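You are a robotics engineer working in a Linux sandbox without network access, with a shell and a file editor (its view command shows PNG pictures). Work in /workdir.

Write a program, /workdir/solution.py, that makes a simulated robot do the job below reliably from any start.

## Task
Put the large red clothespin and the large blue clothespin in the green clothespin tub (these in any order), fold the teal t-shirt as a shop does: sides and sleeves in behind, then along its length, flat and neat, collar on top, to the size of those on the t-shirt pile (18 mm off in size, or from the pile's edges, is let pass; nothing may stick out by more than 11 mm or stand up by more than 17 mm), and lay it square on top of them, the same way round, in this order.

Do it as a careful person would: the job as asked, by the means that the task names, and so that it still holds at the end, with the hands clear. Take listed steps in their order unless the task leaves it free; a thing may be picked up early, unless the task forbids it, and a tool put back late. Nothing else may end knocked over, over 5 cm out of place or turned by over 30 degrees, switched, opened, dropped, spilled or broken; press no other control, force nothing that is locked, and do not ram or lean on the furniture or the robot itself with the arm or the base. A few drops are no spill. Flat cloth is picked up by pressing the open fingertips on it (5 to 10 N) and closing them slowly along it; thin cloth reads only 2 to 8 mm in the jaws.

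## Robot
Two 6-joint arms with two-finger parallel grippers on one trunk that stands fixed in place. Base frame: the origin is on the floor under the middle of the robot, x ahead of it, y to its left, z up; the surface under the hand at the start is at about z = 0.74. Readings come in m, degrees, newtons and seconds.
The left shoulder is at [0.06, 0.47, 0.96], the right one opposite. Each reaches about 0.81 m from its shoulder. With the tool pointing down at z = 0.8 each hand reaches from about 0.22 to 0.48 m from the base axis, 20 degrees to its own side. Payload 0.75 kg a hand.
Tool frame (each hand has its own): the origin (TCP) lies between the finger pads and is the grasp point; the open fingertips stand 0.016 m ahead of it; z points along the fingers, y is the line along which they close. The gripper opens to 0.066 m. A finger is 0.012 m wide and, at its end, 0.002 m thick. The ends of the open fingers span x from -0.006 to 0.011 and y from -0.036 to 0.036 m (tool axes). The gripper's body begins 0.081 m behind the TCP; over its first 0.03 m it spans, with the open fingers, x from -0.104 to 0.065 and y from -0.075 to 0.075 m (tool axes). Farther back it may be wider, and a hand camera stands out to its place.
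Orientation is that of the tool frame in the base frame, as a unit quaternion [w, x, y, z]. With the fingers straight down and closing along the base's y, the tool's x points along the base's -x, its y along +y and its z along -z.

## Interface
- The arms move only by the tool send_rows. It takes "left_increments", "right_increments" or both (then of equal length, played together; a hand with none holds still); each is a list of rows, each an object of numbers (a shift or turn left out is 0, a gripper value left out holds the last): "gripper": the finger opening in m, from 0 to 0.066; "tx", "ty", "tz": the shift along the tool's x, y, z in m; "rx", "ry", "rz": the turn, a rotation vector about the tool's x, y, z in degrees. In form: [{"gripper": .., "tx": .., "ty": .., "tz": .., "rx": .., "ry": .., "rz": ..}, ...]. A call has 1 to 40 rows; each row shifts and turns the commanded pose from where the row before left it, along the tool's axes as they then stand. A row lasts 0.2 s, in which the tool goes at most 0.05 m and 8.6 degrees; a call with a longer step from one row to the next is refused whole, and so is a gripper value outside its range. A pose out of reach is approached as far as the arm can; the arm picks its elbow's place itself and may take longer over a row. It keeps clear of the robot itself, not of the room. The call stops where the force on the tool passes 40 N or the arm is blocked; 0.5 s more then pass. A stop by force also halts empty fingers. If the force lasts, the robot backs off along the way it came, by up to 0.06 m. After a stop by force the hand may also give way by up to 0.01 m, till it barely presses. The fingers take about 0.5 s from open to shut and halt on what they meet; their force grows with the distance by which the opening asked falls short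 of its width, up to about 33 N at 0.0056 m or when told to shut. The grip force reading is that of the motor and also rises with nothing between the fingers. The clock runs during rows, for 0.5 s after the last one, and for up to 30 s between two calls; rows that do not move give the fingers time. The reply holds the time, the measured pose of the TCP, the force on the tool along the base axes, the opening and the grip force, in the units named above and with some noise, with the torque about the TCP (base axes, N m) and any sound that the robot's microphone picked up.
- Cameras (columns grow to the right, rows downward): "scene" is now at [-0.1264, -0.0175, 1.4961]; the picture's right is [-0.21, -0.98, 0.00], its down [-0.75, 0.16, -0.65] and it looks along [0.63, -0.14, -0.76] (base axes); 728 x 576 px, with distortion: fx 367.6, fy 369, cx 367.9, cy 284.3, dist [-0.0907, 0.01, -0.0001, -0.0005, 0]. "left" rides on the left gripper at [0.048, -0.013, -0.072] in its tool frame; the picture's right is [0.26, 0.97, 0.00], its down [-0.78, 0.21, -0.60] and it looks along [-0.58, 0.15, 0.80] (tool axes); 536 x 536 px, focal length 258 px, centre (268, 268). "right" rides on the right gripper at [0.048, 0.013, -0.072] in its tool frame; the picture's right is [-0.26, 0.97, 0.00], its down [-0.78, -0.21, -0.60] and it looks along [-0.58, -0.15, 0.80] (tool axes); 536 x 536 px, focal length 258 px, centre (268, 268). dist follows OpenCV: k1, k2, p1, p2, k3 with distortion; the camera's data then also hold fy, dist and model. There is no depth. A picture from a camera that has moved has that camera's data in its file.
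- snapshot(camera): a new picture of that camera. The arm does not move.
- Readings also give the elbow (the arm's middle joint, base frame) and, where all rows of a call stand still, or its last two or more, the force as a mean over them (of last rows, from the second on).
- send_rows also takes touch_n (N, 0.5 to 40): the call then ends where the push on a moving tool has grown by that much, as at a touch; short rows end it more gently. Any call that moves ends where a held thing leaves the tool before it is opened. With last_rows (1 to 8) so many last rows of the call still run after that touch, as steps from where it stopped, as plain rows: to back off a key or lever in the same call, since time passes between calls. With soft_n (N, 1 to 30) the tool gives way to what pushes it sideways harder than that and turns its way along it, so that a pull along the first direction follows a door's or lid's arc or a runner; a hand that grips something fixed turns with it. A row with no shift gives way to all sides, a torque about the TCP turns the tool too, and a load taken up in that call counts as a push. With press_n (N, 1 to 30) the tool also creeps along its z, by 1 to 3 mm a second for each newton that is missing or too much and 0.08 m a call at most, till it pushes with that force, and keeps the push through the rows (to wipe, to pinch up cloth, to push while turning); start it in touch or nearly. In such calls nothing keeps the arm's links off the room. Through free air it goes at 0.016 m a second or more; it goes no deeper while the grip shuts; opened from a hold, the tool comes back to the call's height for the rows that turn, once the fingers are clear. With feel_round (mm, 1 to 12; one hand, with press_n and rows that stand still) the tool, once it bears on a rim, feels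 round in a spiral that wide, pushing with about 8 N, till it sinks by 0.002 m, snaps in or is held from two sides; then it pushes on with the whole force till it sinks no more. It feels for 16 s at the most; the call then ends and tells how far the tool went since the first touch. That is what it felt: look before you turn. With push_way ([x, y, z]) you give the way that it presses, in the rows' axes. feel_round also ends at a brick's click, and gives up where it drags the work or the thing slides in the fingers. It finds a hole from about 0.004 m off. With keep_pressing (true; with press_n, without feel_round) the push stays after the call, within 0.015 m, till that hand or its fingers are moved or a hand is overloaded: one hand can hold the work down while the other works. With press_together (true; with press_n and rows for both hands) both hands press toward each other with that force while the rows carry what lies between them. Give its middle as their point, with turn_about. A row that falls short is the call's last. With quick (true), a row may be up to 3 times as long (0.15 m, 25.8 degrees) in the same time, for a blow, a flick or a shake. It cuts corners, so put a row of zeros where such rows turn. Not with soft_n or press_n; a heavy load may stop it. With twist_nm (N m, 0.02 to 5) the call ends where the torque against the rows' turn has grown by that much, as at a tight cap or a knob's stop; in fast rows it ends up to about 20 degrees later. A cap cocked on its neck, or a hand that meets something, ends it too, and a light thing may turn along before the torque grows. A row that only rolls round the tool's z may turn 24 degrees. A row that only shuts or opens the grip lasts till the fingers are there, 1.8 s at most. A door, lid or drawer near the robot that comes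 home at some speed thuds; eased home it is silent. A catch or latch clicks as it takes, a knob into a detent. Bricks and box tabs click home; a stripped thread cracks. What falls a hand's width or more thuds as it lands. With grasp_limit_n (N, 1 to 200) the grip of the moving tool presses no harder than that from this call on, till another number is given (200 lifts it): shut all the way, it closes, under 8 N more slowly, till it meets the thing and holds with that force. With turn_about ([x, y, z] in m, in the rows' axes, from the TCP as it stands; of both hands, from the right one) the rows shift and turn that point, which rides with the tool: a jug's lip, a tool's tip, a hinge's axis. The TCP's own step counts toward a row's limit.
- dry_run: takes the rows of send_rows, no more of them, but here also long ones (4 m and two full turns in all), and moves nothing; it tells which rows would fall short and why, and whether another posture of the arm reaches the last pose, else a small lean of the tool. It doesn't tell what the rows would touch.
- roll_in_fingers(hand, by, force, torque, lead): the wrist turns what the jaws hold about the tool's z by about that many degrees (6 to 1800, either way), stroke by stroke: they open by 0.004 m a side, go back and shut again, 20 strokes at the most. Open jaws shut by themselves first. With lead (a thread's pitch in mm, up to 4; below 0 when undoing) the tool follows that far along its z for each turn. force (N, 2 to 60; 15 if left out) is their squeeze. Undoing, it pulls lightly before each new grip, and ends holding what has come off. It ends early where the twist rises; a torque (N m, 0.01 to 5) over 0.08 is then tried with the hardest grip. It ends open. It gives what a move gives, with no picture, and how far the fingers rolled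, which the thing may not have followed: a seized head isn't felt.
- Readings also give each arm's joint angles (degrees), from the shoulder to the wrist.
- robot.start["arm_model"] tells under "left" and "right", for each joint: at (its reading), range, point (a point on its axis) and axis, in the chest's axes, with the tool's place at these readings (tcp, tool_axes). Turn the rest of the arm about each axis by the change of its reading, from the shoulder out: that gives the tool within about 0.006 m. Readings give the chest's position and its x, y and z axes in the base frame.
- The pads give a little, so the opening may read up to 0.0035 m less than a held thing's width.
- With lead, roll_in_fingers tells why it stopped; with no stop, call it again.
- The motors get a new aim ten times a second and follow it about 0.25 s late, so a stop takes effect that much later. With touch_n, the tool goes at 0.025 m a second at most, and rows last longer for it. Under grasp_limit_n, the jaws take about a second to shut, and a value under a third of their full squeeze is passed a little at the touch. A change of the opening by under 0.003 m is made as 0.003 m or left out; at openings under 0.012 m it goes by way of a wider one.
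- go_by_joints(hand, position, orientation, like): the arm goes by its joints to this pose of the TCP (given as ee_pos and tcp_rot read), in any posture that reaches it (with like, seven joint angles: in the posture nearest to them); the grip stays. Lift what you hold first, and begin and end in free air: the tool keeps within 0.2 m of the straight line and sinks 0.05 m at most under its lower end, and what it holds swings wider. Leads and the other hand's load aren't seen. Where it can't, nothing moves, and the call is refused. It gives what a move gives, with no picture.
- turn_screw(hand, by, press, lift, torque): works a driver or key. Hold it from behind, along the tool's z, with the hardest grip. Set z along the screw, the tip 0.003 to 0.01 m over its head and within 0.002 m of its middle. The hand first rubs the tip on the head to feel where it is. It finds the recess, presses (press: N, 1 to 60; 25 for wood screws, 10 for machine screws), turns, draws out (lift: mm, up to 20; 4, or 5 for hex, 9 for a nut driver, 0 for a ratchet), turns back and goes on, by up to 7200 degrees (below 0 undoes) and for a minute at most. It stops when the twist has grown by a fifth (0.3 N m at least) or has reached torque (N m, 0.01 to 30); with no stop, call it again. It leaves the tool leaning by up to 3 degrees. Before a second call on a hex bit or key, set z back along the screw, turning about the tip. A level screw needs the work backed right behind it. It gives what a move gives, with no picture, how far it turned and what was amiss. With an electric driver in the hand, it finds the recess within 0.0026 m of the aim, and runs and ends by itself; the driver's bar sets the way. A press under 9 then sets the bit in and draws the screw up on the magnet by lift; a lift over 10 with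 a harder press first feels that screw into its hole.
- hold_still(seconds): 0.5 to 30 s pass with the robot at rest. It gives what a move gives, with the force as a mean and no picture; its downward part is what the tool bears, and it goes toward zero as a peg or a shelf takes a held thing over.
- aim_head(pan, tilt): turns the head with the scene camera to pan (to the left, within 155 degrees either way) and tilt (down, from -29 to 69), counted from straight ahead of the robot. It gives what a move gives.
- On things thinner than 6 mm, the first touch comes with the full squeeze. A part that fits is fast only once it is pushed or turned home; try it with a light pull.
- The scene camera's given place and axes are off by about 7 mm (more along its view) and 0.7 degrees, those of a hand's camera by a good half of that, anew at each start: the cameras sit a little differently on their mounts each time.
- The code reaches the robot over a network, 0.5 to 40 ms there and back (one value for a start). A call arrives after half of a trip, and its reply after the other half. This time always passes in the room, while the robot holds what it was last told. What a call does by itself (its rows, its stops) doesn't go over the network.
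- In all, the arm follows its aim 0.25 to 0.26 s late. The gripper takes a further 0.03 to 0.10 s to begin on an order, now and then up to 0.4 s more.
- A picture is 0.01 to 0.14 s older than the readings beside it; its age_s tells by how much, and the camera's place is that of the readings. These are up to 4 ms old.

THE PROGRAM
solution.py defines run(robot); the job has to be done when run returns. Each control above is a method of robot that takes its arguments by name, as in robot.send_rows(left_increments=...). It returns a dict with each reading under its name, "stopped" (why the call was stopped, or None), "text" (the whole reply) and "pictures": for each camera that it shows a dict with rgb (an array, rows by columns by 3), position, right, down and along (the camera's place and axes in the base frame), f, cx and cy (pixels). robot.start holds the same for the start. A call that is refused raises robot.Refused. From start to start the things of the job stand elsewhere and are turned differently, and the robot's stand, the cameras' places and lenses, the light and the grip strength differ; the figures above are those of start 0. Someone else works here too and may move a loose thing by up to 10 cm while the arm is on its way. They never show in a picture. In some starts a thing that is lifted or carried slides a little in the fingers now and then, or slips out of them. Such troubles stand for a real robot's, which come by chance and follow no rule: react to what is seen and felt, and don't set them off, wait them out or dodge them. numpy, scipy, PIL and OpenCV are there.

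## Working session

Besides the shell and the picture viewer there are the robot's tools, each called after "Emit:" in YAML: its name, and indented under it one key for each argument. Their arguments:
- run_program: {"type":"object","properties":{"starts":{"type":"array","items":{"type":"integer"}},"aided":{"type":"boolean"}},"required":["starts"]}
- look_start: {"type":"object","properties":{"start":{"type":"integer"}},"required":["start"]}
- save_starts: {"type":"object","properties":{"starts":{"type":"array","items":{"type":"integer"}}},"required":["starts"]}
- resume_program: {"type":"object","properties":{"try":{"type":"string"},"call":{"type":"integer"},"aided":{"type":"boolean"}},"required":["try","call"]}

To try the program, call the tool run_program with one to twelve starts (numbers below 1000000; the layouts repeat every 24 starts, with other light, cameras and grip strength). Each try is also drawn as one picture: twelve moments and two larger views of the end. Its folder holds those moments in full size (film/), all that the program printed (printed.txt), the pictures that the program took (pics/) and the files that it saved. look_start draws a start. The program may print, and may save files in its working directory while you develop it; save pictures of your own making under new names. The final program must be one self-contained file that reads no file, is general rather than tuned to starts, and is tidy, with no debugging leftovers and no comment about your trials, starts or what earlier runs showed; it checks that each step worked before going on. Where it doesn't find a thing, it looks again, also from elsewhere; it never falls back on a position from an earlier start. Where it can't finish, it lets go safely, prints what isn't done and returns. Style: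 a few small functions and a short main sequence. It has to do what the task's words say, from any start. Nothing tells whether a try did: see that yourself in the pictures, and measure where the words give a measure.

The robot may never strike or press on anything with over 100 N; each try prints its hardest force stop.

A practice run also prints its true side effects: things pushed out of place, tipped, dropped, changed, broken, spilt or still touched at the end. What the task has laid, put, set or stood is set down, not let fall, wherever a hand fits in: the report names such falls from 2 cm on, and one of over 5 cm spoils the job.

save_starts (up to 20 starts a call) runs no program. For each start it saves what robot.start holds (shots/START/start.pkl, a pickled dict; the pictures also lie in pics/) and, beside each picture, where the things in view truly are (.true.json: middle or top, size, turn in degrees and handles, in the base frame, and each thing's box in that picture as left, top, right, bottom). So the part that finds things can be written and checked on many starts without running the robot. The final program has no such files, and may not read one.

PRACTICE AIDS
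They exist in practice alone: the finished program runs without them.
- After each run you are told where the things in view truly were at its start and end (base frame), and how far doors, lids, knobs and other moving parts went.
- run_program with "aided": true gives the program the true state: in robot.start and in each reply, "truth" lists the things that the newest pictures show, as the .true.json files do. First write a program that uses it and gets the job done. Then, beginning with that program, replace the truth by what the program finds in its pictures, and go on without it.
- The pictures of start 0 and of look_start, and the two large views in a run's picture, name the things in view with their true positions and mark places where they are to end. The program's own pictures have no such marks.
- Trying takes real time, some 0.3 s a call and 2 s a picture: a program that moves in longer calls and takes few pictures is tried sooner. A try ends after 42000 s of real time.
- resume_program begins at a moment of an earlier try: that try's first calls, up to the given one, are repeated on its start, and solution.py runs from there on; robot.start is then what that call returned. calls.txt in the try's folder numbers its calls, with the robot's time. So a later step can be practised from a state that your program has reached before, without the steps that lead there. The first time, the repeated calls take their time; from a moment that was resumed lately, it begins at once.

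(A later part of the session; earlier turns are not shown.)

```bash
cd /workdir; cat src/d_shirt.py
```

```text
# ---------------------------------------------------------------- pinching cloth

def on_cloth(hand, point, yaw=None):
    """The fingertips on a point of the table, leaning if they can so that both touch it."""
    way = radial(hand, point)
    if yaw is not None and abs(near_angle(yaw, way) - way) < 40:
        way = near_angle(yaw, way)
    pose = reach(hand, point + UP * (TABLE + 0.012), yaw, toward=way)
    return shifted(pose, point + UP * TABLE - tips(pose))


def sunk(poses, opening, depth):
    """The poses with their lower fingertips this far below what they stand on."""
    return {h: landed(pose, opening, tips(pose)[2] - depth) for h, pose in poses.items()}


def pressed(poses, opening, depth, slant):
    """Sunk poses that allow for the arm: it is stiffer near its shoulder, and pressing makes the fingertips creep away from it."""
    def press(hand, pose):
        down = depth * min(1, apart(pose, SHOULDER[hand]) / 0.46) ** 1.5
        return landed(shifted(pose, -unit(radial(hand, pose)) * slant * down), opening, tips(pose)[2] - down)

    return {h: press(h, pose) for h, pose in poses.items()}


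def hover(arms, poses, opening):
    """Holds the open hands just over the cloth and corrects their poses for what the arms lag."""
    low = sunk(poses, opening, 0)
    arms.play(leg(raised(low, 0.075), opening), leg(raised(low, 0.027)))
    return {h: moved(h, pose, (arms.aim[h] - arms.pose(h))[:3] * [0.6, 0.6, 0.8]) for h, pose in poses.items()}


def nip(arms, poses, opening, least, slant=0.0, lift=0.0):
    """Presses the open fingertips on the cloth and closes them slowly along it, harder where they catch too little."""
    todo = poses
    for depth in (0.012, 0.018, 0.025):
        arms.play(leg(sunk(todo, opening, -0.015), opening), leg(sunk(todo, opening, -0.003)),
                  leg(pressed(todo, opening, depth - 0.003, slant), step=0.016),
                  leg(pressed(todo, 0.014, depth + 0.003, slant), 0.014, rows=3), leg(pressed(todo, 0, depth, slant), 0.0))
        if lift:
            arms.play(leg(sunk(poses, 0, -lift), rows=2))
        todo = {h: pose for h, pose in todo.items() if arms.width(h) < least}
        if not todo or depth > 0.02:
            break
        opening = min(opening + 0.007, 0.066)
        if lift:
            arms.play(leg(sunk(poses, 0, 0), rows=2))
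        arms.play(leg(sunk(todo, 0, 0), 0.03, rows=2), leg(sunk(todo, opening, -0.03), opening))
    need(all(map(arms.holds, poses)), 'the fingers caught no cloth')


def within_reach(hand, point, scene):
    """The point, or else the nearest one on the cloth's edge that the hand can reach."""
    outline = cloth(scene, TABLE + 0.004 + point[2]) + UP * point[2]
    points = np.vstack([point, inward(outline, outline, 0.012)])
    points = points[(apart(points.T, SHOULDER[hand]) < 0.715) & (points[:, 0] > 0.275)]
    need(len(points), 'the t-shirt is out of reach')
    return points[apart(points.T, point).argmin()]


def pinch(arms, scene, points, yaws=None, least=0.0015):
    """Takes the cloth at these points, which each hand looks for again from close by."""
    points = {h: within_reach(h, point, scene) for h, point in points.items()}
    need(len(points) == 1 or apart(*points.values()) > 0.16 and points['left'][1] > points['right'][1] - 0.18, 'the hands would meet')
    poses = hover(arms, {h: on_cloth(h, point, yaws and yaws[h]) for h, point in points.items()}, 0.042)
    for hand, point in points.items():
        off = offset(scene, arms.look(hand), point + UP * (TABLE + 0.006), 'teal')
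        arms.learn(scene, off)
        poses[hand] = tips_over(moved(hand, poses[hand], off), tips(poses[hand]) + off)
    nip(arms, poses, 0.042, least)
    return {h: at(tips(pose), 0) for h, pose in poses.items()}


def carry(arms, *legs):
    arms.play(*legs)
    need(all(map(arms.holds, HANDS)), 'the t-shirt slipped out')


# ---------------------------------------------------------------- laying the shirt out

def lay_toward(arms, site):
    """Lifts the shirt between both hands and lays it down toward the robot."""
    left, right = (at(tips(arms.aim[h]), 0) for h in HANDS)
    span, angle, yaws = apart(left, right), near_angle(heading(left - right), 90, 360), {h: arms.aim[h][3] for h in HANDS}

    def hold(point, z, part=1.0, lean=0):
        turn = (92 - angle) * part
        return leg(pair(point, span, angle + turn, z, {h: yaws[h] + turn / 2 for h in HANDS}, lean), step=0.04)

    carry(arms, hold((left + right) / 2, 0.9, 0.1), hold([0.48, site.y + 0.06], 1.15, 0.55, 20),
          hold([0.68, site.y], 1.2, lean=20), leg(HANDS, rows=2),
          *(hold([site.near + x, site.y], z) for x, z in ((0.36, 1.1), (0.18, 0.91), (0.04, 0.79), (0, 0.768))))
    let_go(arms)


def take_trailing(arms, holder, angle):
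    """Draws the shirt out with one hand and takes the tip that trails with the other."""
    way = ((0.44, 0.05, 1.0), (0.42, -0.07, 1.28), (0.42, -0.07, 1.28), (0.4, 0.17, 1.07), (0.38, 0.38, 0.86))
    dangle(arms, holder, *([x, y * SIDE[holder], z] for x, y, z in way))
    scene = arms.look()
    outline = cloth(scene)
    pinch(arms, scene, {OTHER[holder]: inward(tip(outline, angle), outline, 0.012)})


def drag(arms, scene, hand, point, to):
    pinch(arms, scene, {hand: point})
    arms.play(leg(raised({hand: arms.aim[hand]}, 0.04)), leg({hand: reach(hand, at(to, 0.775), arms.aim[hand][3])}, step=0.03))
    let_go(arms, hands=[hand])


def spread(arms, site, scene, outline):
    """Draws a heap out by a tip, takes the tip that trails and lays the shirt down between the two."""
    twice, site.handled = site.handled, True
    first = inward(tip(outline, 85), outline, 0.016)
    if apart(first, SHOULDER['left']) > 0.695:
        drag(arms, scene, 'right', first, [0.45, 0.08])
        scene, outline = search(arms, 'the t-shirt', cloth)
        first = inward(tip(outline, 85), outline, 0.016)
    pinch(arms, scene, {'left': first}, {'left': heading(first - outline.mean(0)) - 105})
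    holder, angle = 'left', -50
    if twice:
        take_trailing(arms, 'left', -90)
        arms.play(leg({'left': moved('left', arms.aim['left'], -UP * 0.09)}))
        let_go(arms, hands=['left'])
        holder, angle = 'right', 90
    for tries_left in (2, 1, 0):
        try:
            take_trailing(arms, holder, angle)
            return lay_toward(arms, site)
        except Miss:
            if not (tries_left and arms.holds(holder)):
                raise
            let_go(arms, hands=[OTHER[holder]])


def turn_over(arms, site, scene, outline):
    """Lays a shirt that is spread askew down anew, by its far tip and the end that lies farther from it."""
    far = tip(outline, 0)
    end = max(tip(outline, 90), tip(outline, -90), key=lambda point: apart(point, far))
    points = sorted((inward(point, outline, 0.012) for point in (far, end)), key=lambda point: -point[1])
    pinch(arms, scene, dict(zip(HANDS, points)))
    lay_toward(arms, site)


def hem_corners(outline, angle):
    """The hem's corners, shared out so that the hands reach least far."""
    corners = [inward(tip(outline, angle + 180 + aside), outline, 0.008) for aside in (-45, 45)]
    shares = [dict(zip(HANDS, order)) for order in (corners, corners[::-1]) if order[0][1] > order[1][1] - 0.12]
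    return min(shares, key=lambda share: max(apart(share[h], SHOULDER[h]) for h in HANDS))


def draw_left(arms, site, scene, outline):
    """Brings a hem that lies to the right within reach of the left hand."""
    point = inward(tip(outline, 90, 0.03), outline, 0.008)
    drag(arms, scene, 'left', point, [min(point[0], 0.5), min(point[1] + 0.15, site.left - 0.02)])


def lay_by_hem(arms, site, scene, outline, angle):
    """Lets the shirt hang from the hem's corners and lays it down away from the robot."""
    points = pinch(arms, scene, hem_corners(outline, angle))
    span, end = apart(*points.values()), min(site.near + 0.39, 0.685)
    span += np.clip(0.305 - span, 0, 0.018)
    way = ((0.47, 1.0, 20), (0.32, 1.27, 35), (0.2, 1.27, 35), (0.2, 1.27, 35), (0.28, 1.16, 25),
           (end - 0.17, 0.91, 20), (end - 0.04, 0.79, 20), (end, 0.765, 20))
    carry(arms, *(leg(pair([x, site.y * (0.7 - x) / 0.5], span, 90, z, lean=lean), rows=2) for x, z, lean in way))
    let_go(arms)


def draw_up(arms, scene, hem, shoulder, angle):
    """Draws a shoulder that hangs over the table's edge up by the hem; returns a new picture and the shoulder in it."""
    pinch(arms, scene, {'left': hem})
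    arms.play(leg({'left': moved('left', arms.aim['left'], unit(angle + 212) * 0.115 + UP * 0.05)}, step=0.025))
    scene = arms.look()
    return scene, shoulder + unit(angle) * (ends(cloth(scene), shoulder, angle, 0)[1] - 0.014)


def lay_by_side(arms, site, scene, outline, angle, side):
    """Takes one side by hem and shoulder and lays it nearest to the robot, the collar to the right."""
    corner, angle = side_line(outline, angle, side)
    u, v = unit(angle), unit(angle + 90) * side
    neck = collar(outline, corner - v * BODY_WIDTH / 2, angle) if side > 0 else None
    aside = -0.022 if neck is None else (neck - corner) @ v + 0.15
    hem = corner - v * 0.016 + u * (ends(outline, corner, angle, -0.022 * side)[0] + 0.016)
    shoulder = corner + v * (aside - 0.005) + u * (ends(outline, corner, angle, aside * side)[1] - 0.014)
    while apart(hem, SHOULDER['left']) > 0.68 and apart(hem, corner) < 0.08:
        hem = hem + u * 0.003
    need(apart(hem, shoulder) > 0.25, 'the side of the t-shirt is not seen')
    points = {'left': hem}
    if side < 0 and shoulder[0] < site.near - 0.04:
        scene, shoulder = draw_up(arms, scene, points.pop('left'), shoulder + v * 0.012, angle)
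    pinch(arms, scene, {**points, 'right': shoulder - u * max(site.near - shoulder[0], 0) * (side < 0)})
    lay_toward(arms, site)


def fold_lines(outline, angle):
    """The frame of a shirt that lies crosswise, taken from its far edge, and its neck (or None)."""
    corner, angle = side_line(outline, angle, 1)
    origin = corner - unit(angle + 90) * BODY_WIDTH / 2
    return origin, angle, collar(outline, origin, angle)


def lies_ready(scene, outline, origin, angle, neck):
    """Whether the far edge is straight, the collar in the middle and the front up."""
    u, v = ((outline - origin) @ unit(angle + turn) for turn in (0, 90))
    straight = v[(abs(u - 0.13) < 0.11) & (v > 0.1)].std() < 0.0045
    return straight and abs((neck - origin) @ unit(angle + 90)) < 0.04 and front_rib(scene, neck, angle) > 0.027


def next_move(scene, outline, moves):
    """The step and its arguments that bring the shirt nearer to lying flat and crosswise, front up; None if it does."""
    (angle, misfit), size = hem_angle(outline), area(outline)
    if misfit < 0.013 and abs(angle + 90) < 30 and size > 0.11:
        origin, axis, neck = fold_lines(outline, angle)
        if size > 0.135 and neck is not None and lies_ready(scene, outline, origin, axis, neck):
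            return None
        if neck is not None or misfit < 0.0095:
            return lay_by_side, angle, 1
    if misfit < 0.008 and abs(angle + 180) < 30 and np.ptp(outline @ unit(angle)) > 0.435:
        return lay_by_side, angle, -1
    if misfit < (0.011 if size > 0.085 else 0.008) and abs(angle + 90) > 30:
        far = unit(angle)[1] > 0.7 and apart(hem_corners(outline, angle)['left'], SHOULDER['left']) > 0.675
        return (draw_left,) if far and draw_left not in moves[-1:] else (lay_by_hem, angle)
    return (turn_over,) if moves and np.ptp(outline[:, 1]) > 0.42 else (spread,)


def lay_out(arms, site):
    moves = []
    while len(moves) < 18:
        scene, outline = search(arms, 'the t-shirt', cloth)
        move = next_move(scene, outline, moves)
        if move is None:
            return scene
        repeats = 2 if move[0] is turn_over else 4
        step, *args = (spread,) if moves[-repeats:] == [move[0]] * repeats else move
        moves.append(step)
        try:
            attempt(arms, 1, step, site, scene, outline, *args)
        except Miss:
            moves.append(step)
    raise Miss('the t-shirt does not come to lie flat')


# ---------------------------------------------------------------- folding

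def take_far_fold(arms, scene):
    """Lifts the shirt at hem and shoulder by the line on which its far side is to fold; returns that line's length."""
    outline = cloth(scene)
    origin, angle, neck = fold_lines(outline, hem_angle(outline)[0])
    u, v = unit(angle), unit(angle + 90)
    at_shoulder = FAR_FOLD - 0.003 + (neck - origin) @ v
    points = {'left': origin + v * FAR_FOLD + u * (ends(outline, origin, angle, FAR_FOLD)[0] + 0.014),
              'right': origin + v * at_shoulder + u * (ends(outline, origin, angle, at_shoulder)[1] - 0.017)}
    yaws = {'left': angle, 'right': angle + 180}
    points = pinch(arms, scene, points, yaws, 0.0033)
    span = apart(*points.values()) + 0.014
    carry(arms, leg(pair(sum(points.values()) / 2 - v * 0.04, span, angle + 180, 0.9, yaws), step=0.035))
    return span


def far_fold_at(site, span, x, z, backs=(0, 0), step=0.03):
    """The held line so far beyond the strip's near edge and above the table."""
    u, v = unit(STRIP_ANGLE), unit(STRIP_ANGLE + 90)
    return leg({h: reach(h, at(site.strip, TABLE + z) + u * along + v * (x + FAR_FOLD - 0.19 - back), STRIP_ANGLE + 90 - 90 * SIDE[h])
                for h, along, back in zip(HANDS, (-0.228, span - 0.228), backs)}, step=step)


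def lay_in_z(arms, site, span, wider):
    """Lets the shirt hang from its far fold, drags the near side straight and lays the rest back over it, so that both sides go in behind."""
    def hold(x, z, step, more=wider, backs=(0, SHOULDER_BACK)):
        return far_fold_at(site, span, x - more / 2, z + more, backs, step)

    carry(arms, far_fold_at(site, span, 0.15, 0.2, step=0.04), hold(0.245, 0.41, 0.04, 0), leg(HANDS, rows=2),
          hold(0.21, 0.37, 0.027, 0), hold(0.055, 0.205, 0.028, 0), hold(-0.05, 0.208, 0.027), hold(-0.035, 0.168, 0.027),
          hold(0.074, 0.116, 0.022, backs=(0, 0)), hold(0.13, 0.066, 0.022, backs=(0, 0)),
          far_fold_at(site, span, 0.19 + wider / 2, 0.028, step=0.022))


def fold_sides(arms, site, scene):
    span, wider = take_far_fold(arms, scene), 0.005
    for _ in range(4):
        lay_in_z(arms, site, span, wider)
        lack = STRIP_WIDTH - np.diff(edges(cloth(arms.look(), TABLE + 0.008), site.strip, STRIP_ANGLE, (-0.04, 0.04))).mean()
        if abs(lack) < 0.005:
            break
        wider = min(wider + np.clip(0.6 * lack, -0.01, 0.01), 0.017)
    let_go(arms, 0.022)


def edges(outline, origin, angle, stations):
    """How far to the left of a line the outline's right and left edges lie, at these distances along it."""
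    return np.array([ends(outline, origin + unit(angle) * along, angle + 90, 0) for along in stations])


def strip_of(scene):
    """Outline, direction and cross-fold middle of the shirt with its sides folded in."""
    outline = cloth(scene, TABLE + 0.008)
    corners, angles = zip(*(side_line(outline, STRIP_ANGLE, side, 0.08, 0.36) for side in (1, -1)))
    origin, angle = np.mean(corners, 0), np.mean(angles)
    length = ((outline - origin) @ unit(angle)).max()
    need(length > SHIRT_LENGTH - 0.03 and np.ptp(outline @ unit(angle + 90)) < PILE_WIDTH + 0.018, 'the sides are not folded in')
    middle = origin + unit(angle) * (length / 2 + 0.005)
    return outline, angle, middle + unit(angle + 90) * (edges(outline, middle, angle, (-0.04, 0.04)).mean() - 0.002)


def across_middle(angle, middle, pitch):
    """Both hands on the strip's cross fold, leaning apart to come close; the right one leans back by this pitch."""
    v = unit(angle + 90)
    for span in np.arange(GRIP_SPAN, 0.14, 0.004):
        poses = {h: straddling(h, at(middle, TABLE) + v * s * span / 2, angle, 38, pitch * (s < 0), (1, 12, 3)) for h, s in SIDE.items()}
        if sum(SIDE[h] * (pose[:3] + rot(pose).apply(GRIPPER_CORNER)) for h, pose in poses.items()) @ v > 0.008:
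            break
    return poses


def take_middle(arms, angle, middle):
    """Pinches all layers of the strip. The hands line up by seeing each other, and the stretched right one levels its fingertips."""
    hover(arms, across_middle(angle, middle, PRESS_PITCH), BITE)
    pics = {h: arms.look(h) for h in HANDS}
    left, right = (tips_aside(pics[OTHER[h]], tips(arms.pose(h)), angle, BITE) for h in HANDS)
    ahead = np.clip(0.7 * (left - right), -0.02, 0.02) - 0.003
    poses = hover(arms, across_middle(angle, middle, PRESS_PITCH - horizon_tilt(pics['right'])), BITE)
    nip(arms, {h: shifted(pose, -unit(angle) * SIDE[h] * ahead / 2) for h, pose in poses.items()}, BITE, 0.0048, 0.65, 0.018)


class Hang:
    """The strip as it hangs folded in half between the hands."""

    def __init__(self, arms, angle, middle):
        v = unit(angle + 90)
        self.asides = {h: (tips(arms.pose(h)) - middle) @ v for h in HANDS}
        self.outs = {h: -SIDE[h] * np.degrees(np.arcsin(rot(arms.aim[h]).apply(UP) @ v)) for h in HANDS}
        self.roll, self.wider, self.skew, self.aside = 22, 0.018, 0.003, -0.002

    def at(self, point, z, angle, pitch=0, roll=1.0, part=1.0, step=0.03):
        """The fold's middle at this point; where the left hand falls short, the right one stays beside it."""
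        u, v, poses = unit(angle), unit(angle + 90), {}
        for h, s in SIDE.items():
            off = v * self.asides[h] + (v * self.wider + u * self.skew) * s * part / 2
            poses[h] = straddling(h, at(point, z) + off, angle, self.outs[h] + roll * self.roll, pitch, (1, 1.2, 3))
            point = tips(poses[h]) - off
        return leg(poses, step=step)

    def over(self, pile, along, height, pitch, roll=1.0, step=0.022):
        """The fold so far beyond the pile's near edge and above its top."""
        middle, yaw = pile
        point = middle + unit(yaw) * (along - PILE_LENGTH / 2) + unit(yaw + 90) * self.aside * min(along / 0.2, 1)
        return self.at(point, PILE_TOP + height, yaw, pitch, roll, step=step)


def lift_middle(arms, hang, angle, middle, pile):
    turn = pile[1] - angle
    carry(arms, hang.at(middle, 0.82, angle, roll=0, part=0.5, step=0.02),
          hang.at([0.37, middle[1] - 0.03], 0.99, angle + turn * 0.2, 8, 0.1), hang.at([0.41, 0.03], 1.055, angle + turn * 0.55, 15, 0.2),
          hang.at([0.47, -0.06], 1.06, angle + turn * 0.9, 28, 0.6))


def drape(arms, hang, pile):
    """Lets the hanging ends down behind the pile's far edge and draws the fold nearly to its near edge."""
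    carry(arms, hang.over(pile, 0.278, 0.272, 38, step=0.035), leg(HANDS, rows=2), hang.over(pile, 0.278, 0.215, 36),
          hang.over(pile, 0.23, 0.195, 32), hang.over(pile, 0.167, 0.15, 26), hang.over(pile, 0.1, 0.088, 19, 0.8),
          hang.over(pile, 0.06, 0.054, 15, 0.6), hang.over(pile, 0.038, 0.038, 14, 0.5, 0.015))


def to_go(arms, hand, middle, yaw):
    """How far a hand's camera sees the held fold from its place over the pile's near edge."""
    u, v, cells = unit(yaw), unit(yaw + 90), square(70, 0.001)[:, 50:91]
    edge = at(middle, PILE_TOP - 0.01) - u * 0.112 + v * 0.06 * SIDE[hand]
    points = edge + u * cells[..., :1] + v * cells[..., 1:2]
    seen = points[signs(arms.look(hand), points, 'orange') > 0]
    return tips(arms.pose(hand)) @ u - (np.percentile(seen @ u, 0.5) if len(seen) > 30 else edge @ u) - 0.02


def drape_evenly(arms, hang, pile):
    """Drapes the strip again until its far end has spread and lies in the pile's middle."""
    for drapes in range(1, 5):
        drape(arms, hang, pile)
        sides = edges(cloth(arms.look(), PILE_TOP + 0.014), *pile, (0.05, 0.07, 0.09))
        aside, width = (sides.max() + sides.min()) / 2, np.ptp(sides)
        if drapes == 4 or abs(aside) < 0.006 and width > PILE_WIDTH + (0.004 if drapes == 1 else -0.006):
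            return
        hang.skew = np.clip(hang.skew + aside, -0.02, 0.02)
        hang.aside -= np.clip(0.45 * aside, -0.01, 0.01)
        carry(arms, hang.over(pile, 0.1, 0.13, 20, 0.8, 0.04), hang.over(pile, 0.18, 0.21, 31, step=0.04))


def lay_on_pile(arms, strip, pile):
    """Lifts the strip, which folds it in half, and draws it over the pile with the hem's half below."""
    _, angle, middle = strip
    take_middle(arms, angle, middle)
    hang = Hang(arms, angle, middle)
    lift_middle(arms, hang, angle, middle, pile)
    drape_evenly(arms, hang, pile)
    for part, most, down in ((0.8, 0.035, 0.004), (1.0, 0.012, 0.01)):
        pulls = {h: np.clip(part * to_go(arms, h, *pile), -0.003, most) for h in HANDS}
        arms.play(leg({h: moved(h, arms.aim[h], -unit(pile[1]) * pull - UP * down) for h, pull in pulls.items()}, step=0.01))
    leave_fold(arms)
    pat_flat(arms, *pile)
    check_side(arms, *pile)
    check_edges(arms, *pile)


def leave_fold(arms):
    arms.play(leg(HANDS, 0.03, rows=3),
              leg({h: moved(h, arms.aim[h], UP * 0.007 - rot(arms.aim[h]).apply(UP) * 0.035) for h in HANDS}, step=0.014))
    park(arms)


def pat_flat(arms, middle, yaw):
    """Presses the fold and then the rest of the folded shirt down with the open fingertips."""
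    spots = ((-0.095, -0.045, 0), (-0.095, 0.045, 0), (-0.075, 0, 0), (-0.05, -0.08, 90), (0.04, -0.085, 90),
             (0.04, 0.085, 90), (-0.05, 0.08, 90), (-0.04, 0, 0), (0.02, 0, 0))
    legs = []
    for u, v, turn in spots:
        pose = reach('right', at(middle + unit(yaw) * u + unit(yaw + 90) * v, 0.8), yaw + turn)
        above, down = ({'right': landed(pose, 0.066, PILE_TOP + height)} for height in (0.054, 0.002))
        legs += [leg(above, 0.066), leg(down, step=0.02), leg(['right']), leg(above)]
    arms.play(leg(raised(legs[0][0], 0.05)), *legs, leg(raised(legs[-1][0], 0.07)))


def check_side(arms, middle, yaw):
    """Looks at the stack from the right for cloth that hangs down or stands up; the pile below tells how the camera is tilted."""
    beside = middle - unit(yaw + 90) * 0.18
    arms.play(*(leg({'right': straddling('right', at(beside, z), yaw, out, 0, (1, 12, 3))}) for z, out in ((0.9, 60), (0.827, 69))))
    pic, cells = arms.look('right'), square(250, 0.001)[130:330]
    park(arms, ['right'])
    points = middle + cells[..., :1] * UP + cells[..., 1:2] * unit(yaw)
    shirt, pile = (cloth(pic, 0.8, colour, points[:rows]) @ np.c_[unit(yaw), UP] for colour, rows in (('teal', 200), ('orange or yellow', 110)))
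    pile = cv2.moments(pile.astype(np.float32))
    need(pile['m00'] > 0.016, 'the t-shirt hangs over the side of the pile')
    tilt = pile['mu11'] / pile['mu20'] + 0.06
    top = (shirt[:, 1] - (shirt[:, 0] - pile['m10'] / pile['m00']) * tilt).max() - 0.765 * pile['m01'] / pile['m00']
    need(top < 0.0795, 'a crease stands up from the t-shirt')


def check_edges(arms, middle, yaw):
    scene, cells = arms.look(), square(100, CELL)
    outline = cloth(scene, PILE_TOP + 0.014) - middle
    out, most = np.percentile([outline @ unit(yaw + turn) for turn in (0, 180, 90, -90)], (95, 100), axis=1)
    need((most - out).max() < 0.012, 'a part of the t-shirt sticks out')
    out -= np.repeat([PILE_LENGTH, PILE_WIDTH], 2) / 2
    need(abs(np.r_[out, out[::2] + out[1::2]]).max() < LET_PASS, 'the t-shirt does not lie square on the pile')
    beside = np.maximum(abs(cells @ unit(yaw)) - PILE_LENGTH / 2, abs(cells @ unit(yaw + 90)) - PILE_WIDTH / 2) > LET_PASS
    need((signs(scene, at(middle, PILE_TOP - 0.01) + cells, 'orange')[beside] > 0).sum() < 150, 'the pile has been moved')


# ---------------------------------------------------------------- the pile

def pile_outline(pic):
    """The outline of the pile's top t-shirt, or None."""
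    for colour, z in (('orange', PILE_TOP - 0.01), ('teal', PILE_TOP + 0.012)):
        with suppress(Miss):
            outline = cloth(pic, z, colour, GRID[GRID[:, 0, 0] < 0.85][:, GRID[0, :, 1] < 0.05])
            if 0.036 < area(outline) < 0.06:
                return outline


def see_pile(arms):
    arms.play(leg({'right': reach('right', [0.6, -0.6, 1.12], 0)}))
    return search(arms, 'the t-shirt pile', pile_outline)[1]


def push_pile(arms, pile, goal, lean, lag):
    """Pushes the pile's side with both fingertips along the arc that ends at the goal; the hand comes down upright, clear of the wall."""
    (centre, yaw), turn = pile, goal[1] - pile[1]
    chord = (goal[0] - centre) / np.sinc(turn / 360)
    along, across = chord @ unit(yaw + turn / 2), chord @ unit(yaw + turn / 2 + 90)
    side = np.copysign(1, across)
    lever = np.clip((0.008 * np.radians(turn) - side * PILE_WIDTH / 2 * along) / (side * max(abs(across), 0.01)), -0.06, 0.06)

    def at_side(part, gap, height=0.002):
        now, mean = yaw + turn * part, yaw + turn * part / 2
        point = centre + (unit(mean) * along + unit(mean + 90) * across) * part * np.sinc(part * turn / 360)
        point = point + unit(now) * lever - unit(now + 90) * side * (PILE_WIDTH / 2 + gap)
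        pose = pose_at(at(point, 0.76), now + 90 * side, lean - 300 * max(gap - 0.006, 0), now + 90 * side)
        pose = moved('right', pose, toward=now)
        opening = min(0.066, 0.007 / (1e-6 + abs(rot(pose).apply([0, 1, 0])[2])))
        pose = landed(tips_over(pose, point), opening, TABLE + 0.002)
        return leg({'right': moved('right', pose, UP * (height - 0.002))}, opening, 0.02 if height < 0.01 else 0.045)

    arms.play(at_side(0, 0.043, 0.12), at_side(0, 0.043), *(at_side(part, 0.012 - (0.012 + lag) * part) for part in np.linspace(0, 1, 8)),
              at_side(1, 0.037), at_side(1, 0.037, 0.12))


def move_pile(arms, site, goal):
    """The pile goes square to the side that is pushed, so a long way is made of two arcs."""
    lean, lag = (22, 0.011) if site.covered else (15, 0.003)
    for _ in range(7):
        (middle, yaw), stage = site.pile, goal
        way, across = goal[0] - middle, unit(yaw + 90)
        if abs(way @ across) < 0.02:
            return
        if np.linalg.norm(way) > 0.19:
            turned = np.clip(2 * near_angle(heading(way) - 90, 0) - (yaw + goal[1]) / 2, -33, 46)
            stage = middle + unit((yaw + turned) / 2 + 90) * way[1] * 0.55, turned
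        with suppress(Miss):
            attempt(arms, 1, push_pile, site.pile, stage, lean, lag)
        site.pile = box(see_pile(arms), (yaw + 2 * stage[1]) / 3)
        short = (stage[0] - site.pile[0]) @ across * np.sign(way @ across)
        lag = min(lag + np.clip(short - 0.012, 0, 0.015), 0.035)
    raise Miss('the t-shirt pile does not move')


def put_pile_back(arms, site):
    if site.pile_home:
        move_pile(arms, site, site.pile_home)
        park(arms, ['right'])
        need(apart(site.pile[0], site.pile_home[0]) < 0.045, 'the pile is not where it stood')


def pull_off(arms, site):
    """Takes a badly laid t-shirt off the pile again."""
    scene, outline = search(arms, 'the t-shirt', cloth)
    point = inward(tip(outline, 90), outline, 0.012)
    if apart(point, site.pile[0]) < 0.21:
        point = site.pile[0] + unit(site.pile[1] + 90) * 0.085 + UP * 0.05
    pinch(arms, scene, {'left': point})
    arms.play(leg(raised({'left': arms.aim['left']}, 0.09)))
    lower_in_heap(arms, 'left')
    let_go(arms)
    site.pile, site.covered = box(see_pile(arms), site.pile[1]), False


def fold_onto_pile(arms, site):
    """Folds the shirt and lays it on the pile, which is brought within reach of both hands for that."""
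    if site.covered:
        attempt(arms, 3, pull_off, site)
    put_pile_back(arms, site)
    fold_sides(arms, site, lay_out(arms, site))
    strip = strip_of(arms.look())
    site.pile = box(see_pile(arms))
    site.pile_home = site.pile_home or site.pile
    move_pile(arms, site, (at([max(0.408, site.near + 0.088), strip[0][:, 1].min() - 0.108], 0), 17))
    site.covered = True
    lay_on_pile(arms, strip, site.pile)


# ---------------------------------------------------------------- the job

class Site:
    """Where on the table the work is done, and what has become of the shirt, the pile and the tub so far."""

    def __init__(self, arms):
        front, self.left = table_edges(arms.look())
        self.near = max(0.285, front + 0.028)
        self.strip = at([max(0.41, front + 0.15), min(0.132, self.left - 0.26)], 0)
        self.y = np.clip(see_pile(arms)[:, 1].max() + 0.29, 0, 0.06)
        self.handled = self.covered = False
        self.pile = self.pile_home = self.tub_home = None
        park(arms, ['right'])


def stow_pins(arms, site):
    attempt(arms, 4, stow_pin, site, 'red', -0.014)
    attempt(arms, 4, stow_pin, site, 'blue', 0.014)


def clear_room(arms, site):
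    site.tub_home = site.tub_home or find(arms, 'green', site)[1]
    aside = min(0.43, site.left - 0.08)
    carry_tub(arms, site, at([0.83 - 0.4 * aside, aside], 0))


def put_tub_back(arms, site):
    if site.tub_home:
        need((signs(arms.look(), at(site.tub_home[0], TABLE) + square(20, CELL), 'teal') > 0).mean() < 0.1, 'the t-shirt lies there')
        carry_tub(arms, site, site.tub_home[0])


def done(arms, what, tries, step, *args):
    """Whether a part of the job worked; if it did not, the hands have let go and that is printed."""
    try:
        return attempt(arms, tries, step, *args) or True
    except Miss as trouble:
        print(f'Not done: {what} ({trouble})')


def run(robot):
    arms = Arms(robot)
    robot.aim_head(pan=0, tilt=46)
    park(arms)
    site = done(arms, 'any of the job', 2, Site)
    if site and done(arms, 'the clothespins and the t-shirt', 1, stow_pins, site):
        if done(arms, 'the t-shirt', 3, clear_room, site):
            done(arms, 'the t-shirt', 4, fold_onto_pile, site)
        done(arms, 'putting the pile back', 2, put_pile_back, site)
        done(arms, 'putting the tub back', 3, put_tub_back, site)
```

```bash
cd /workdir; cat src/a_geometry.py src/b_sight.py
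```

```text
"""Puts the clothespins in their tub, then spreads the t-shirt, folds it and lays it on the pile.

A pose is [x, y, z, yaw, lean along x, lean along y], in m and degrees; with no lean the fingers point down.
A shirt's frame has its origin in the middle of the hem, u toward the collar and v across.
"""
import re
from contextlib import suppress

import cv2
import numpy as np
from scipy.spatial import cKDTree
from scipy.spatial.transform import Rotation as Rot

TABLE, PILE_TOP = 0.74, 0.781
BODY_WIDTH, SHIRT_LENGTH = 0.345, 0.485
PILE_LENGTH, PILE_WIDTH, LET_PASS = 0.244, 0.215, 0.018
# The shirt with its sides folded in: its width and direction, and how far apart and open the hands take it.
STRIP_WIDTH, STRIP_ANGLE, GRIP_SPAN, BITE = 0.194, -76, 0.1, 0.06
FAR_FOLD, SHOULDER_BACK = 0.091, 0.009
# The degrees by which pressing down turns a hand at full stretch.
PRESS_PITCH = 2.5
HANDS = ('left', 'right')
SIDE = {'left': 1, 'right': -1}
OTHER = {'left': 'right', 'right': 'left'}
SHOULDER = {h: np.array([0.06, 0.47 * s, 0.96]) for h, s in SIDE.items()}
DOWN = Rot.from_matrix(np.diag([-1.0, 1.0, -1.0]))
UP = np.array([0.0, 0.0, 1.0])
FINGERTIPS, GRIPPER_CORNER = np.array([0.002, 0.0, 0.016]), np.array([-0.104, 0.0, -0.081])
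# Lowest hue, highest hue and least saturation.
COLOURS = {'red': (-15, 12, 0.3), 'orange': (14, 27, 0.42), 'green': (110, 155, 0.33),
           'teal': (162, 203, 0.22), 'blue': (212, 240, 0.33), 'orange or yellow': (5, 65, 0.45)}
# Length, width, foot and top of the rigid things, by their colour.
THINGS = {'red': (0.084, 0.018, 0.745, 0.753), 'blue': (0.084, 0.018, 0.745, 0.753),
          'green': (0.124, 0.094, 0.744, 0.778)}
# The cameras that look for a thing in turn, and where the hands hold theirs for it.
LOOKOUTS = (('scene', None), ('left', (0.33, 0.3)), ('right', (0.3, -0.5)), ('right', (0.35, -0.1)),
            ('left', (0.5, 0.15)), ('scene', None))
CELL = 0.002
GRID = np.stack(np.meshgrid(np.arange(0.1, 1.0, CELL), np.arange(-1.0, 0.75, CELL), [0.0], indexing='ij'), -1)[:, :, 0]


class Miss(Exception):
    """A step did not work."""


def need(condition, what):
    if not condition:
        raise Miss(what)


# ---------------------------------------------------------------- geometry

def unit(angle):
    return np.array([np.cos(np.radians(angle)), np.sin(np.radians(angle)), 0.0])


def heading(vector):
    return np.degrees(np.arctan2(vector[1], vector[0]))


def near_angle(angle, to, period=180.0):
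    return to + (angle - to + period / 2) % period - period / 2


def at(point, z):
    return np.array([point[0], point[1], z], float)


def apart(p, q):
    return np.hypot(p[0] - q[0], p[1] - q[1])


def radial(hand, point):
    return heading(at(point, 0) - SHOULDER[hand])


def rot(pose):
    return Rot.from_rotvec([pose[5], -pose[4], 0], degrees=True) * Rot.from_euler('z', pose[3], degrees=True) * DOWN


def pose_at(point, yaw, lean=0.0, toward=0.0):
    return np.array([*point, yaw, *(lean * unit(toward))[:2]], float)


def pose_from(hand, point, turn):
    z = turn.apply(UP)
    pose = pose_at(point, 0, np.degrees(np.arccos(np.clip(-z[2], -1, 1))), heading(z))
    pose[3] = near_angle(-np.degrees((rot(pose).inv() * turn).as_rotvec()[2]), radial(hand, point), 360)
    return pose


def shifted(pose, by):
    return pose + np.array([*by, 0, 0, 0])


def tips(pose):
    return pose[:3] + rot(pose).apply(FINGERTIPS)


def tips_over(pose, point):
    return shifted(pose, at(point, 0) - at(tips(pose), 0))


def landed(pose, opening, z):
    """The pose at the height at which its lowest fingertip is at z."""
    corners = rot(pose).apply([[x, y * opening / 2, 0.016] for x in (-0.006, 0.011) for y in (-1, 1)])
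    return shifted(pose, UP * (z - corners[:, 2].min() - pose[2]))


def strain(hand, pose):
    """Above zero where the wrist is out of reach or the upper arm would lie too low."""
    wrist = pose[:3] - rot(pose).apply(UP * 0.2) - SHOULDER[hand]
    far = np.linalg.norm(wrist)
    upper_arm = np.arcsin(wrist[2] / far) + np.arccos(min((far ** 2 + 0.0035) / (0.6116 * far), 1))
    return max(far - 0.588, (np.radians(11) - upper_arm) * 0.05)


def moved(hand, pose, by=(0, 0, 0), toward=None):
    """The shifted pose, leaning as much more as its reach takes."""
    pose = shifted(pose, by)
    degree = pose_at([0, 0, 0], 0, 1, radial(hand, pose) if toward is None else toward)
    while strain(hand, pose) > max(0, strain(hand, pose + degree)):
        pose = pose + degree
    return pose


def reach(hand, point, yaw=None, lean=0.0, toward=None):
    toward = radial(hand, point) if toward is None else toward
    return moved(hand, pose_at(point, radial(hand, point) if yaw is None else yaw, lean, toward), toward=toward)


def pair(middle, span, angle, z, yaws=None, lean=0):
    """Both hands on a level line that points from the right one to the left one at this angle."""
    return {h: reach(h, at(at(middle, 0) + unit(angle) * s * span / 2, z), yaws and yaws[h], lean)
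            for h, s in SIDE.items()}


def straddling(hand, point, angle, out, pitch, cost):
    """The fingertips on a point, closing along angle and leaning out and back, as nearly as the wrist allows."""
    give = np.stack(np.meshgrid(np.arange(-30, 73, 3), np.arange(-39, 55, 3), np.arange(-20, 21, 5)), -1).reshape(-1, 3)
    tries = give[np.argsort(np.linalg.norm(give * cost, axis=1))] + [out, pitch, angle]
    yaw = -90 * SIDE[hand]
    for some in np.split(tries, [30, 600]):
        turns = Rot.from_euler('xyz', some * [-SIDE[hand], -1, 1], degrees=True) * rot(pose_at(point, yaw))
        wrist = point - turns.apply(UP * 0.216) - SHOULDER[hand]
        far, way = np.linalg.norm(wrist, axis=1), np.arctan2(wrist[:, 1], wrist[:, 0])
        slope = np.arcsin(wrist[:, 2] / far) - np.arccos(np.minimum((far ** 2 - 0.0035) / (0.6 * far), 1))
        forearm = Rot.from_euler('ZY', np.c_[way, -np.pi / 2 - slope]) * DOWN
        roll, bend, twist = (forearm.inv() * turns).as_euler('ZYZ', degrees=True).T
        fits = (far < 0.588) & (turns.apply(UP)[:, 2] < -0.1) & (abs(roll) < 105)
        fits &= (bend * np.cos(np.radians(roll)) > 12) | (bend > 42)
        fits &= abs(near_angle(-twist, angle + yaw - np.degrees(way), 360)) < 166
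        for i in np.flatnonzero(fits):
            pose = pose_from(hand, point - turns[i].apply(FINGERTIPS), turns[i])
            if strain(hand, pose) <= 0:
                return pose
    return straddling(hand, point - unit(radial(hand, point)) * 0.004, angle, out, pitch, cost)


# ---------------------------------------------------------------- pictures

def white_of(rgb):
    least = rgb.min(2)
    return np.median(rgb[least >= np.percentile(least, 95)], axis=0).astype(np.float32)


def project(pic, points):
    rays = np.asarray(points, float) - pic['position']
    depth = np.maximum(rays @ pic['along'], 1e-3)
    x, y = rays @ pic['right'] / depth, rays @ pic['down'] / depth
    k1, k2, p1, p2, k3 = pic.get('dist', np.zeros(5))
    r2 = np.minimum(x * x + y * y, 4.0)
    gain = 1 + r2 * (k1 + r2 * (k2 + r2 * k3))
    x, y = x * gain + 2 * p1 * x * y + p2 * (r2 + 2 * x * x), y * gain + 2 * p2 * x * y + p1 * (r2 + 2 * y * y)
    return np.stack([pic['cx'] + pic['f'] * x, pic['cy'] + pic.get('fy', pic['f']) * y], -1)


def view_of(pic, points):
    """The white-balanced colours that the picture shows at a grid of points."""
    pixels = project(pic, points).astype(np.float32)
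    return cv2.remap(pic['rgb'].astype(np.float32) / pic['white'], pixels[..., 0], pixels[..., 1], cv2.INTER_LINEAR)


def square(half, step):
    steps = np.arange(-half, half + 1) * step
    return np.stack(np.meshgrid(steps, steps, [0.0], indexing='ij'), -1)[:, :, 0]


def signs(pic, points, colour):
    """1 where the points have this colour, -1 where they show the bare table and 0 where something else is seen."""
    low, high, least = COLOURS[colour]
    hue, sat, val = cv2.split(cv2.cvtColor(cv2.GaussianBlur(view_of(pic, points), (0, 0), 0.8), cv2.COLOR_RGB2HSV))
    coloured = ((hue - low) % 360 < high - low) & (sat > least) & (val > 0.08)
    return np.where(coloured, 1, -1 * ((val > 0.3) & (sat <= least))).astype(np.float32)


def table_edges(pic):
    """The x of the table's front edge and the y of its left edge."""
    view = view_of(pic, GRID + UP * TABLE)
    white = (view.min(2) > 0.6) & (view.min(2) > 0.8 * view.max(2))
    front = np.argmax(white[:, abs(GRID[0, :, 1] + 0.1) < 0.4].mean(1) > 0.3)
    left = np.flatnonzero(white[front + 10:front + 200].mean(0) > 0.3).max(initial=0)
    return GRID[front, 0, 0], GRID[0, left, 1]


def footprint(pic, colour, points):
    """The signs of a rigid thing's colour, with its gaps filled and its height taken out."""
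    _, width, *heights = THINGS[colour]
    size = int(width / 2 / CELL)
    brush = cv2.getStructuringElement(cv2.MORPH_ELLIPSE, (2 * size + 1,) * 2)

    def filled(layer):
        closed = cv2.morphologyEx(np.pad(np.uint8(layer > 0), size), cv2.MORPH_CLOSE, brush, borderValue=0)
        return np.where(closed[size:-size, size:-size], 1, layer)

    return np.minimum(*(filled(signs(pic, points + UP * z, colour)) for z in heights))


def beyond(cells, colour, yaw):
    """How far the cells lie outside a rigid thing that stands in their middle."""
    length, width = THINGS[colour][:2]
    return np.maximum(abs(cells @ unit(yaw)) - length / 2, abs(cells @ unit(yaw + 90)) - width / 2)


def locate(pic, colour, points, least=0.4):
    """Middle and yaw of the rigid thing of this colour, or None: a rectangle is fitted to what is seen of it."""
    seen = footprint(pic, colour, points)

    def fit(yaw):
        out = beyond(square(45, CELL), colour, yaw)
        inside, around = (np.float32(band / band.sum()) for band in (abs(out + 0.006) < 0.006, abs(out - 0.006) < 0.006))
        score = cv2.filter2D(seen, -1, inside - around, borderType=cv2.BORDER_CONSTANT)
        score *= cv2.filter2D(seen.clip(0), -1, inside) > 0.15
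        return score.max() / 2, yaw, score.argmax()

    rough = max(map(fit, range(-90, 90, 12)))[1]
    score, yaw, cell = max(map(fit, range(rough - 8, rough + 9, 2)))
    return (points.reshape(-1, 3)[cell], yaw) if score > least else None


def in_tub(pic, tub, colour):
    cells = square(50, CELL)
    return (signs(pic, at(tub[0], 0.756) + cells, colour)[beyond(cells, 'green', tub[1]) < -0.004] > 0).sum() > 50


def offset(scene, close, point, colour):
    """How far from its place in the scene picture a hand's camera finds what lies round this point."""
    wide, narrow = signs(scene, point + square(65, 0.001), colour), signs(close, point + square(40, 0.001), colour)
    weight = np.exp(-(square(40, 1) ** 2).sum(2) / 1250).astype(np.float32)
    score = cv2.matchTemplate(cv2.GaussianBlur(wide, (0, 0), 2), narrow * weight, cv2.TM_CCORR)
    score /= (abs(narrow) * weight).sum() + 1
    best = (score - 1e-4 * (square(25, 1) ** 2).sum(2)).argmax()
    return -square(25, 0.001).reshape(-1, 3)[best] * (score.flat[best] > 0.7)


def mount_error(pic, pose, opening):
    """How far a hand's camera sits from its given place, told from where it sees the open fingertips."""
    rgb = cv2.GaussianBlur(pic['rgb'].astype(np.float32), (0, 0), 1.0) / white_of(pic['rgb'])
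    dark = ((rgb.max(2) < 0.36) & (np.ptp(rgb, axis=2) < 0.06)).astype(np.uint8)
    labels = cv2.connectedComponents(cv2.morphologyEx(dark, cv2.MORPH_OPEN, np.ones((3, 3))))[1]
    rows, columns = np.nonzero(np.isin(labels, labels[400][labels[400] > 0]))
    if not len(rows):
        return np.zeros(3)
    terms, shifts = [], []
    for side in (-1, 1):
        end = pose[:3] + rot(pose).apply([0.0066, side * (opening / 2 + 0.0011), 0.016])
        pixel = project(pic, end)
        score = np.where(np.hypot(columns - pixel[0], rows - pixel[1]) < 35, -rows - side * 0.6 * columns, -1e4)
        apex = score > score.max() - 1.5
        terms += [[-pic['f'], 0, pixel[0] - pic['cx']], [0, -pic['f'], pixel[1] - pic['cy']]]
        shifts += list(([columns[apex].mean(), rows[apex].mean()] - pixel) * ((end - pic['position']) @ pic['along']))
    error, misfit = np.linalg.lstsq(terms, shifts, rcond=None)[:2]
    return error if misfit[0] < 0.16 else np.zeros(3)


def tips_aside(pic, middle, angle, opening):
    """How far along this angle from their given middle a camera sees the two dark stalks of open fingertips."""
    cells = square(60, 0.001)[38:103]
    light = np.minimum(view_of(pic, middle + cells[..., :1] * UP + cells[..., 1:2] * unit(angle)).max(2), 0.4)
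    stalks = (np.minimum(light[:, :-10], light[:, 10:]) - light[:, 5:-5]).clip(0).sum(0, keepdims=True)
    stalks, gap = cv2.GaussianBlur(stalks, (0, 0), 2)[0], round(opening * 1000) + 2
    score = stalks[:-gap] + stalks[gap:]
    return (score.argmax() - (len(score) - 1) / 2) / 1000


def horizon_tilt(pic):
    """By how many degrees the table's far edge seems to rise to the left, as a hand's camera sees it from low down."""
    def sharpness(tilt):
        axes = Rot.from_euler('x', tilt, degrees=True).apply(np.eye(3)[::-1])
        table = (signs(pic, pic['position'] + [1, 0, -0.1] + square(60, 0.004) @ axes, 'teal') < 0).mean(1)
        return (table[:-2] - table[2:]).max() - 0.002 * abs(tilt)

    return max(np.arange(-6, 6.5, 0.5), key=sharpness)


# ---------------------------------------------------------------- the shirt's outline

def cloth(pic, z=TABLE + 0.004, colour='teal', points=GRID):
    """The outline of the largest cloth of this colour, taken to lie at this height."""
    mask = (signs(pic, points + UP * z, colour) > 0).astype(np.uint8)
    line = max(cv2.findContours(mask, cv2.RETR_EXTERNAL, cv2.CHAIN_APPROX_NONE)[0], key=cv2.contourArea, default=[])
    need(len(line) > 100, f'the {colour} t-shirt is not seen')
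    return points[line[:, 0, 1], line[:, 0, 0]]


def box(outline, about=0):
    """Middle and yaw of the rectangle round a folded shirt whose collar points about this way."""
    middle, _, angle = cv2.minAreaRect(outline[:, :2].astype(np.float32))
    return at(middle, 0), near_angle(angle, about, 90)


def area(outline):
    return cv2.contourArea(outline[:, :2].astype(np.float32))


def tip(outline, angle, depth=0.01):
    along = outline @ unit(angle)
    return outline[along > along.max() - depth].mean(0)


def inward(point, outline, by):
    way = outline.mean(0) - point
    return point + way / np.linalg.norm(way, axis=-1, keepdims=True) * by


def ends(outline, origin, angle, aside):
    """Where a line along this angle, so far to the left of the origin, enters and leaves the outline."""
    off = abs((outline - origin) @ unit(angle + 90) - aside)
    along = (outline[off < off.min() + 0.005] - origin) @ unit(angle)
    return along.min(), along.max()


def hem_angle(outline):
    """The direction from hem to collar and how badly the outline's end there fits an open hem."""
    tree = cKDTree(outline)
    shape = np.array([(0, v) for v in np.linspace(-1, 1, 11)] + [(u, v) for u in np.linspace(0.03, 0.15, 5) for v in (-1, 1)])

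    def misfit(angle):
        u, v = unit(angle), unit(angle + 90)
        start = np.percentile(outline @ u, 5)
        across = outline[outline @ u < start + 0.1] @ v
        origin = u * start + v * (across.max() + across.min()) / 2
        return min(tree.query(origin + shape[:, :1] * u + shape[:, 1:] * v * half)[0].mean() + doubt
                   for half, doubt in ((0.168, 0), (0.152, 0.0028)))

    angle = min(range(-270, 90, 3), key=misfit)
    return angle, misfit(angle)


def side_line(outline, angle, side, low=0.04, high=0.19):
    """The hem end and the direction of the shirt's left (1) or right (-1) edge, as seen from the hem."""
    limits = angle - 9, angle + 9
    for _ in range(3):
        u, v = outline @ unit(angle), outline @ unit(angle + 90)
        start = np.percentile(u, 6)
        band = (u > start + low) & (u < start + high)
        need(band.any(), 'the t-shirt has no straight edge')
        band &= side * (v - (v[band].max() + v[band].min()) / 2) > 0
        angle = np.clip(angle + np.degrees(np.polyfit(u[band], v[band], 1)[0]), *limits)
    return unit(angle) * np.percentile(outline @ unit(angle), 6) + unit(angle + 90) * np.median(outline[band] @ unit(angle + 90)), angle


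def collar(outline, origin, angle):
    """The middle between the collar's two points, or None where they do not stand out."""
    u, v = unit(angle), unit(angle + 90)
    end = outline[(outline - origin) @ u > SHIRT_LENGTH - 0.045]
    for aside in (0, -0.018, 0.018):
        sides = [end[abs((end - origin) @ v - aside - s * 0.055) < 0.03] for s in (1, -1)]
        if all(map(len, sides)):
            a, b = (tip(side, angle, 0.003) for side in sides)
            middle = (a + b) / 2
            notch = (middle - origin) @ u - ends(outline, origin, angle, (middle - origin) @ v)[1]
            if 0.085 < apart(a, b) < 0.13 and notch > 0.005 and abs((a - b) @ u) < 0.025:
                return middle


def front_rib(pic, neck, angle):
    """How much darker than the chest the arc is, nearly all along, on which the collar's rib lies on the front."""
    arc = np.radians(np.arange(-50, 81, 5))[:, None]
    radii = np.r_[-5:0, 1:6] * 0.002

    def contrast(depth, aside):
        u, v = -(depth + radii) * np.cos(arc), aside * np.cos(arc) + (0.064 + radii) * np.sin(arc)
        grey = view_of(pic, at(neck, TABLE + 0.005) + u[..., None] * unit(angle) + v[..., None] * unit(angle + 90))[..., 1]
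        return np.percentile(1 - grey[:, :5].mean(1) / grey[:, 5:].mean(1), 25)

    return max(contrast(depth, aside) for depth in np.arange(0.057, 0.088, 0.003) for aside in np.linspace(-0.008, 0.008, 5))
```

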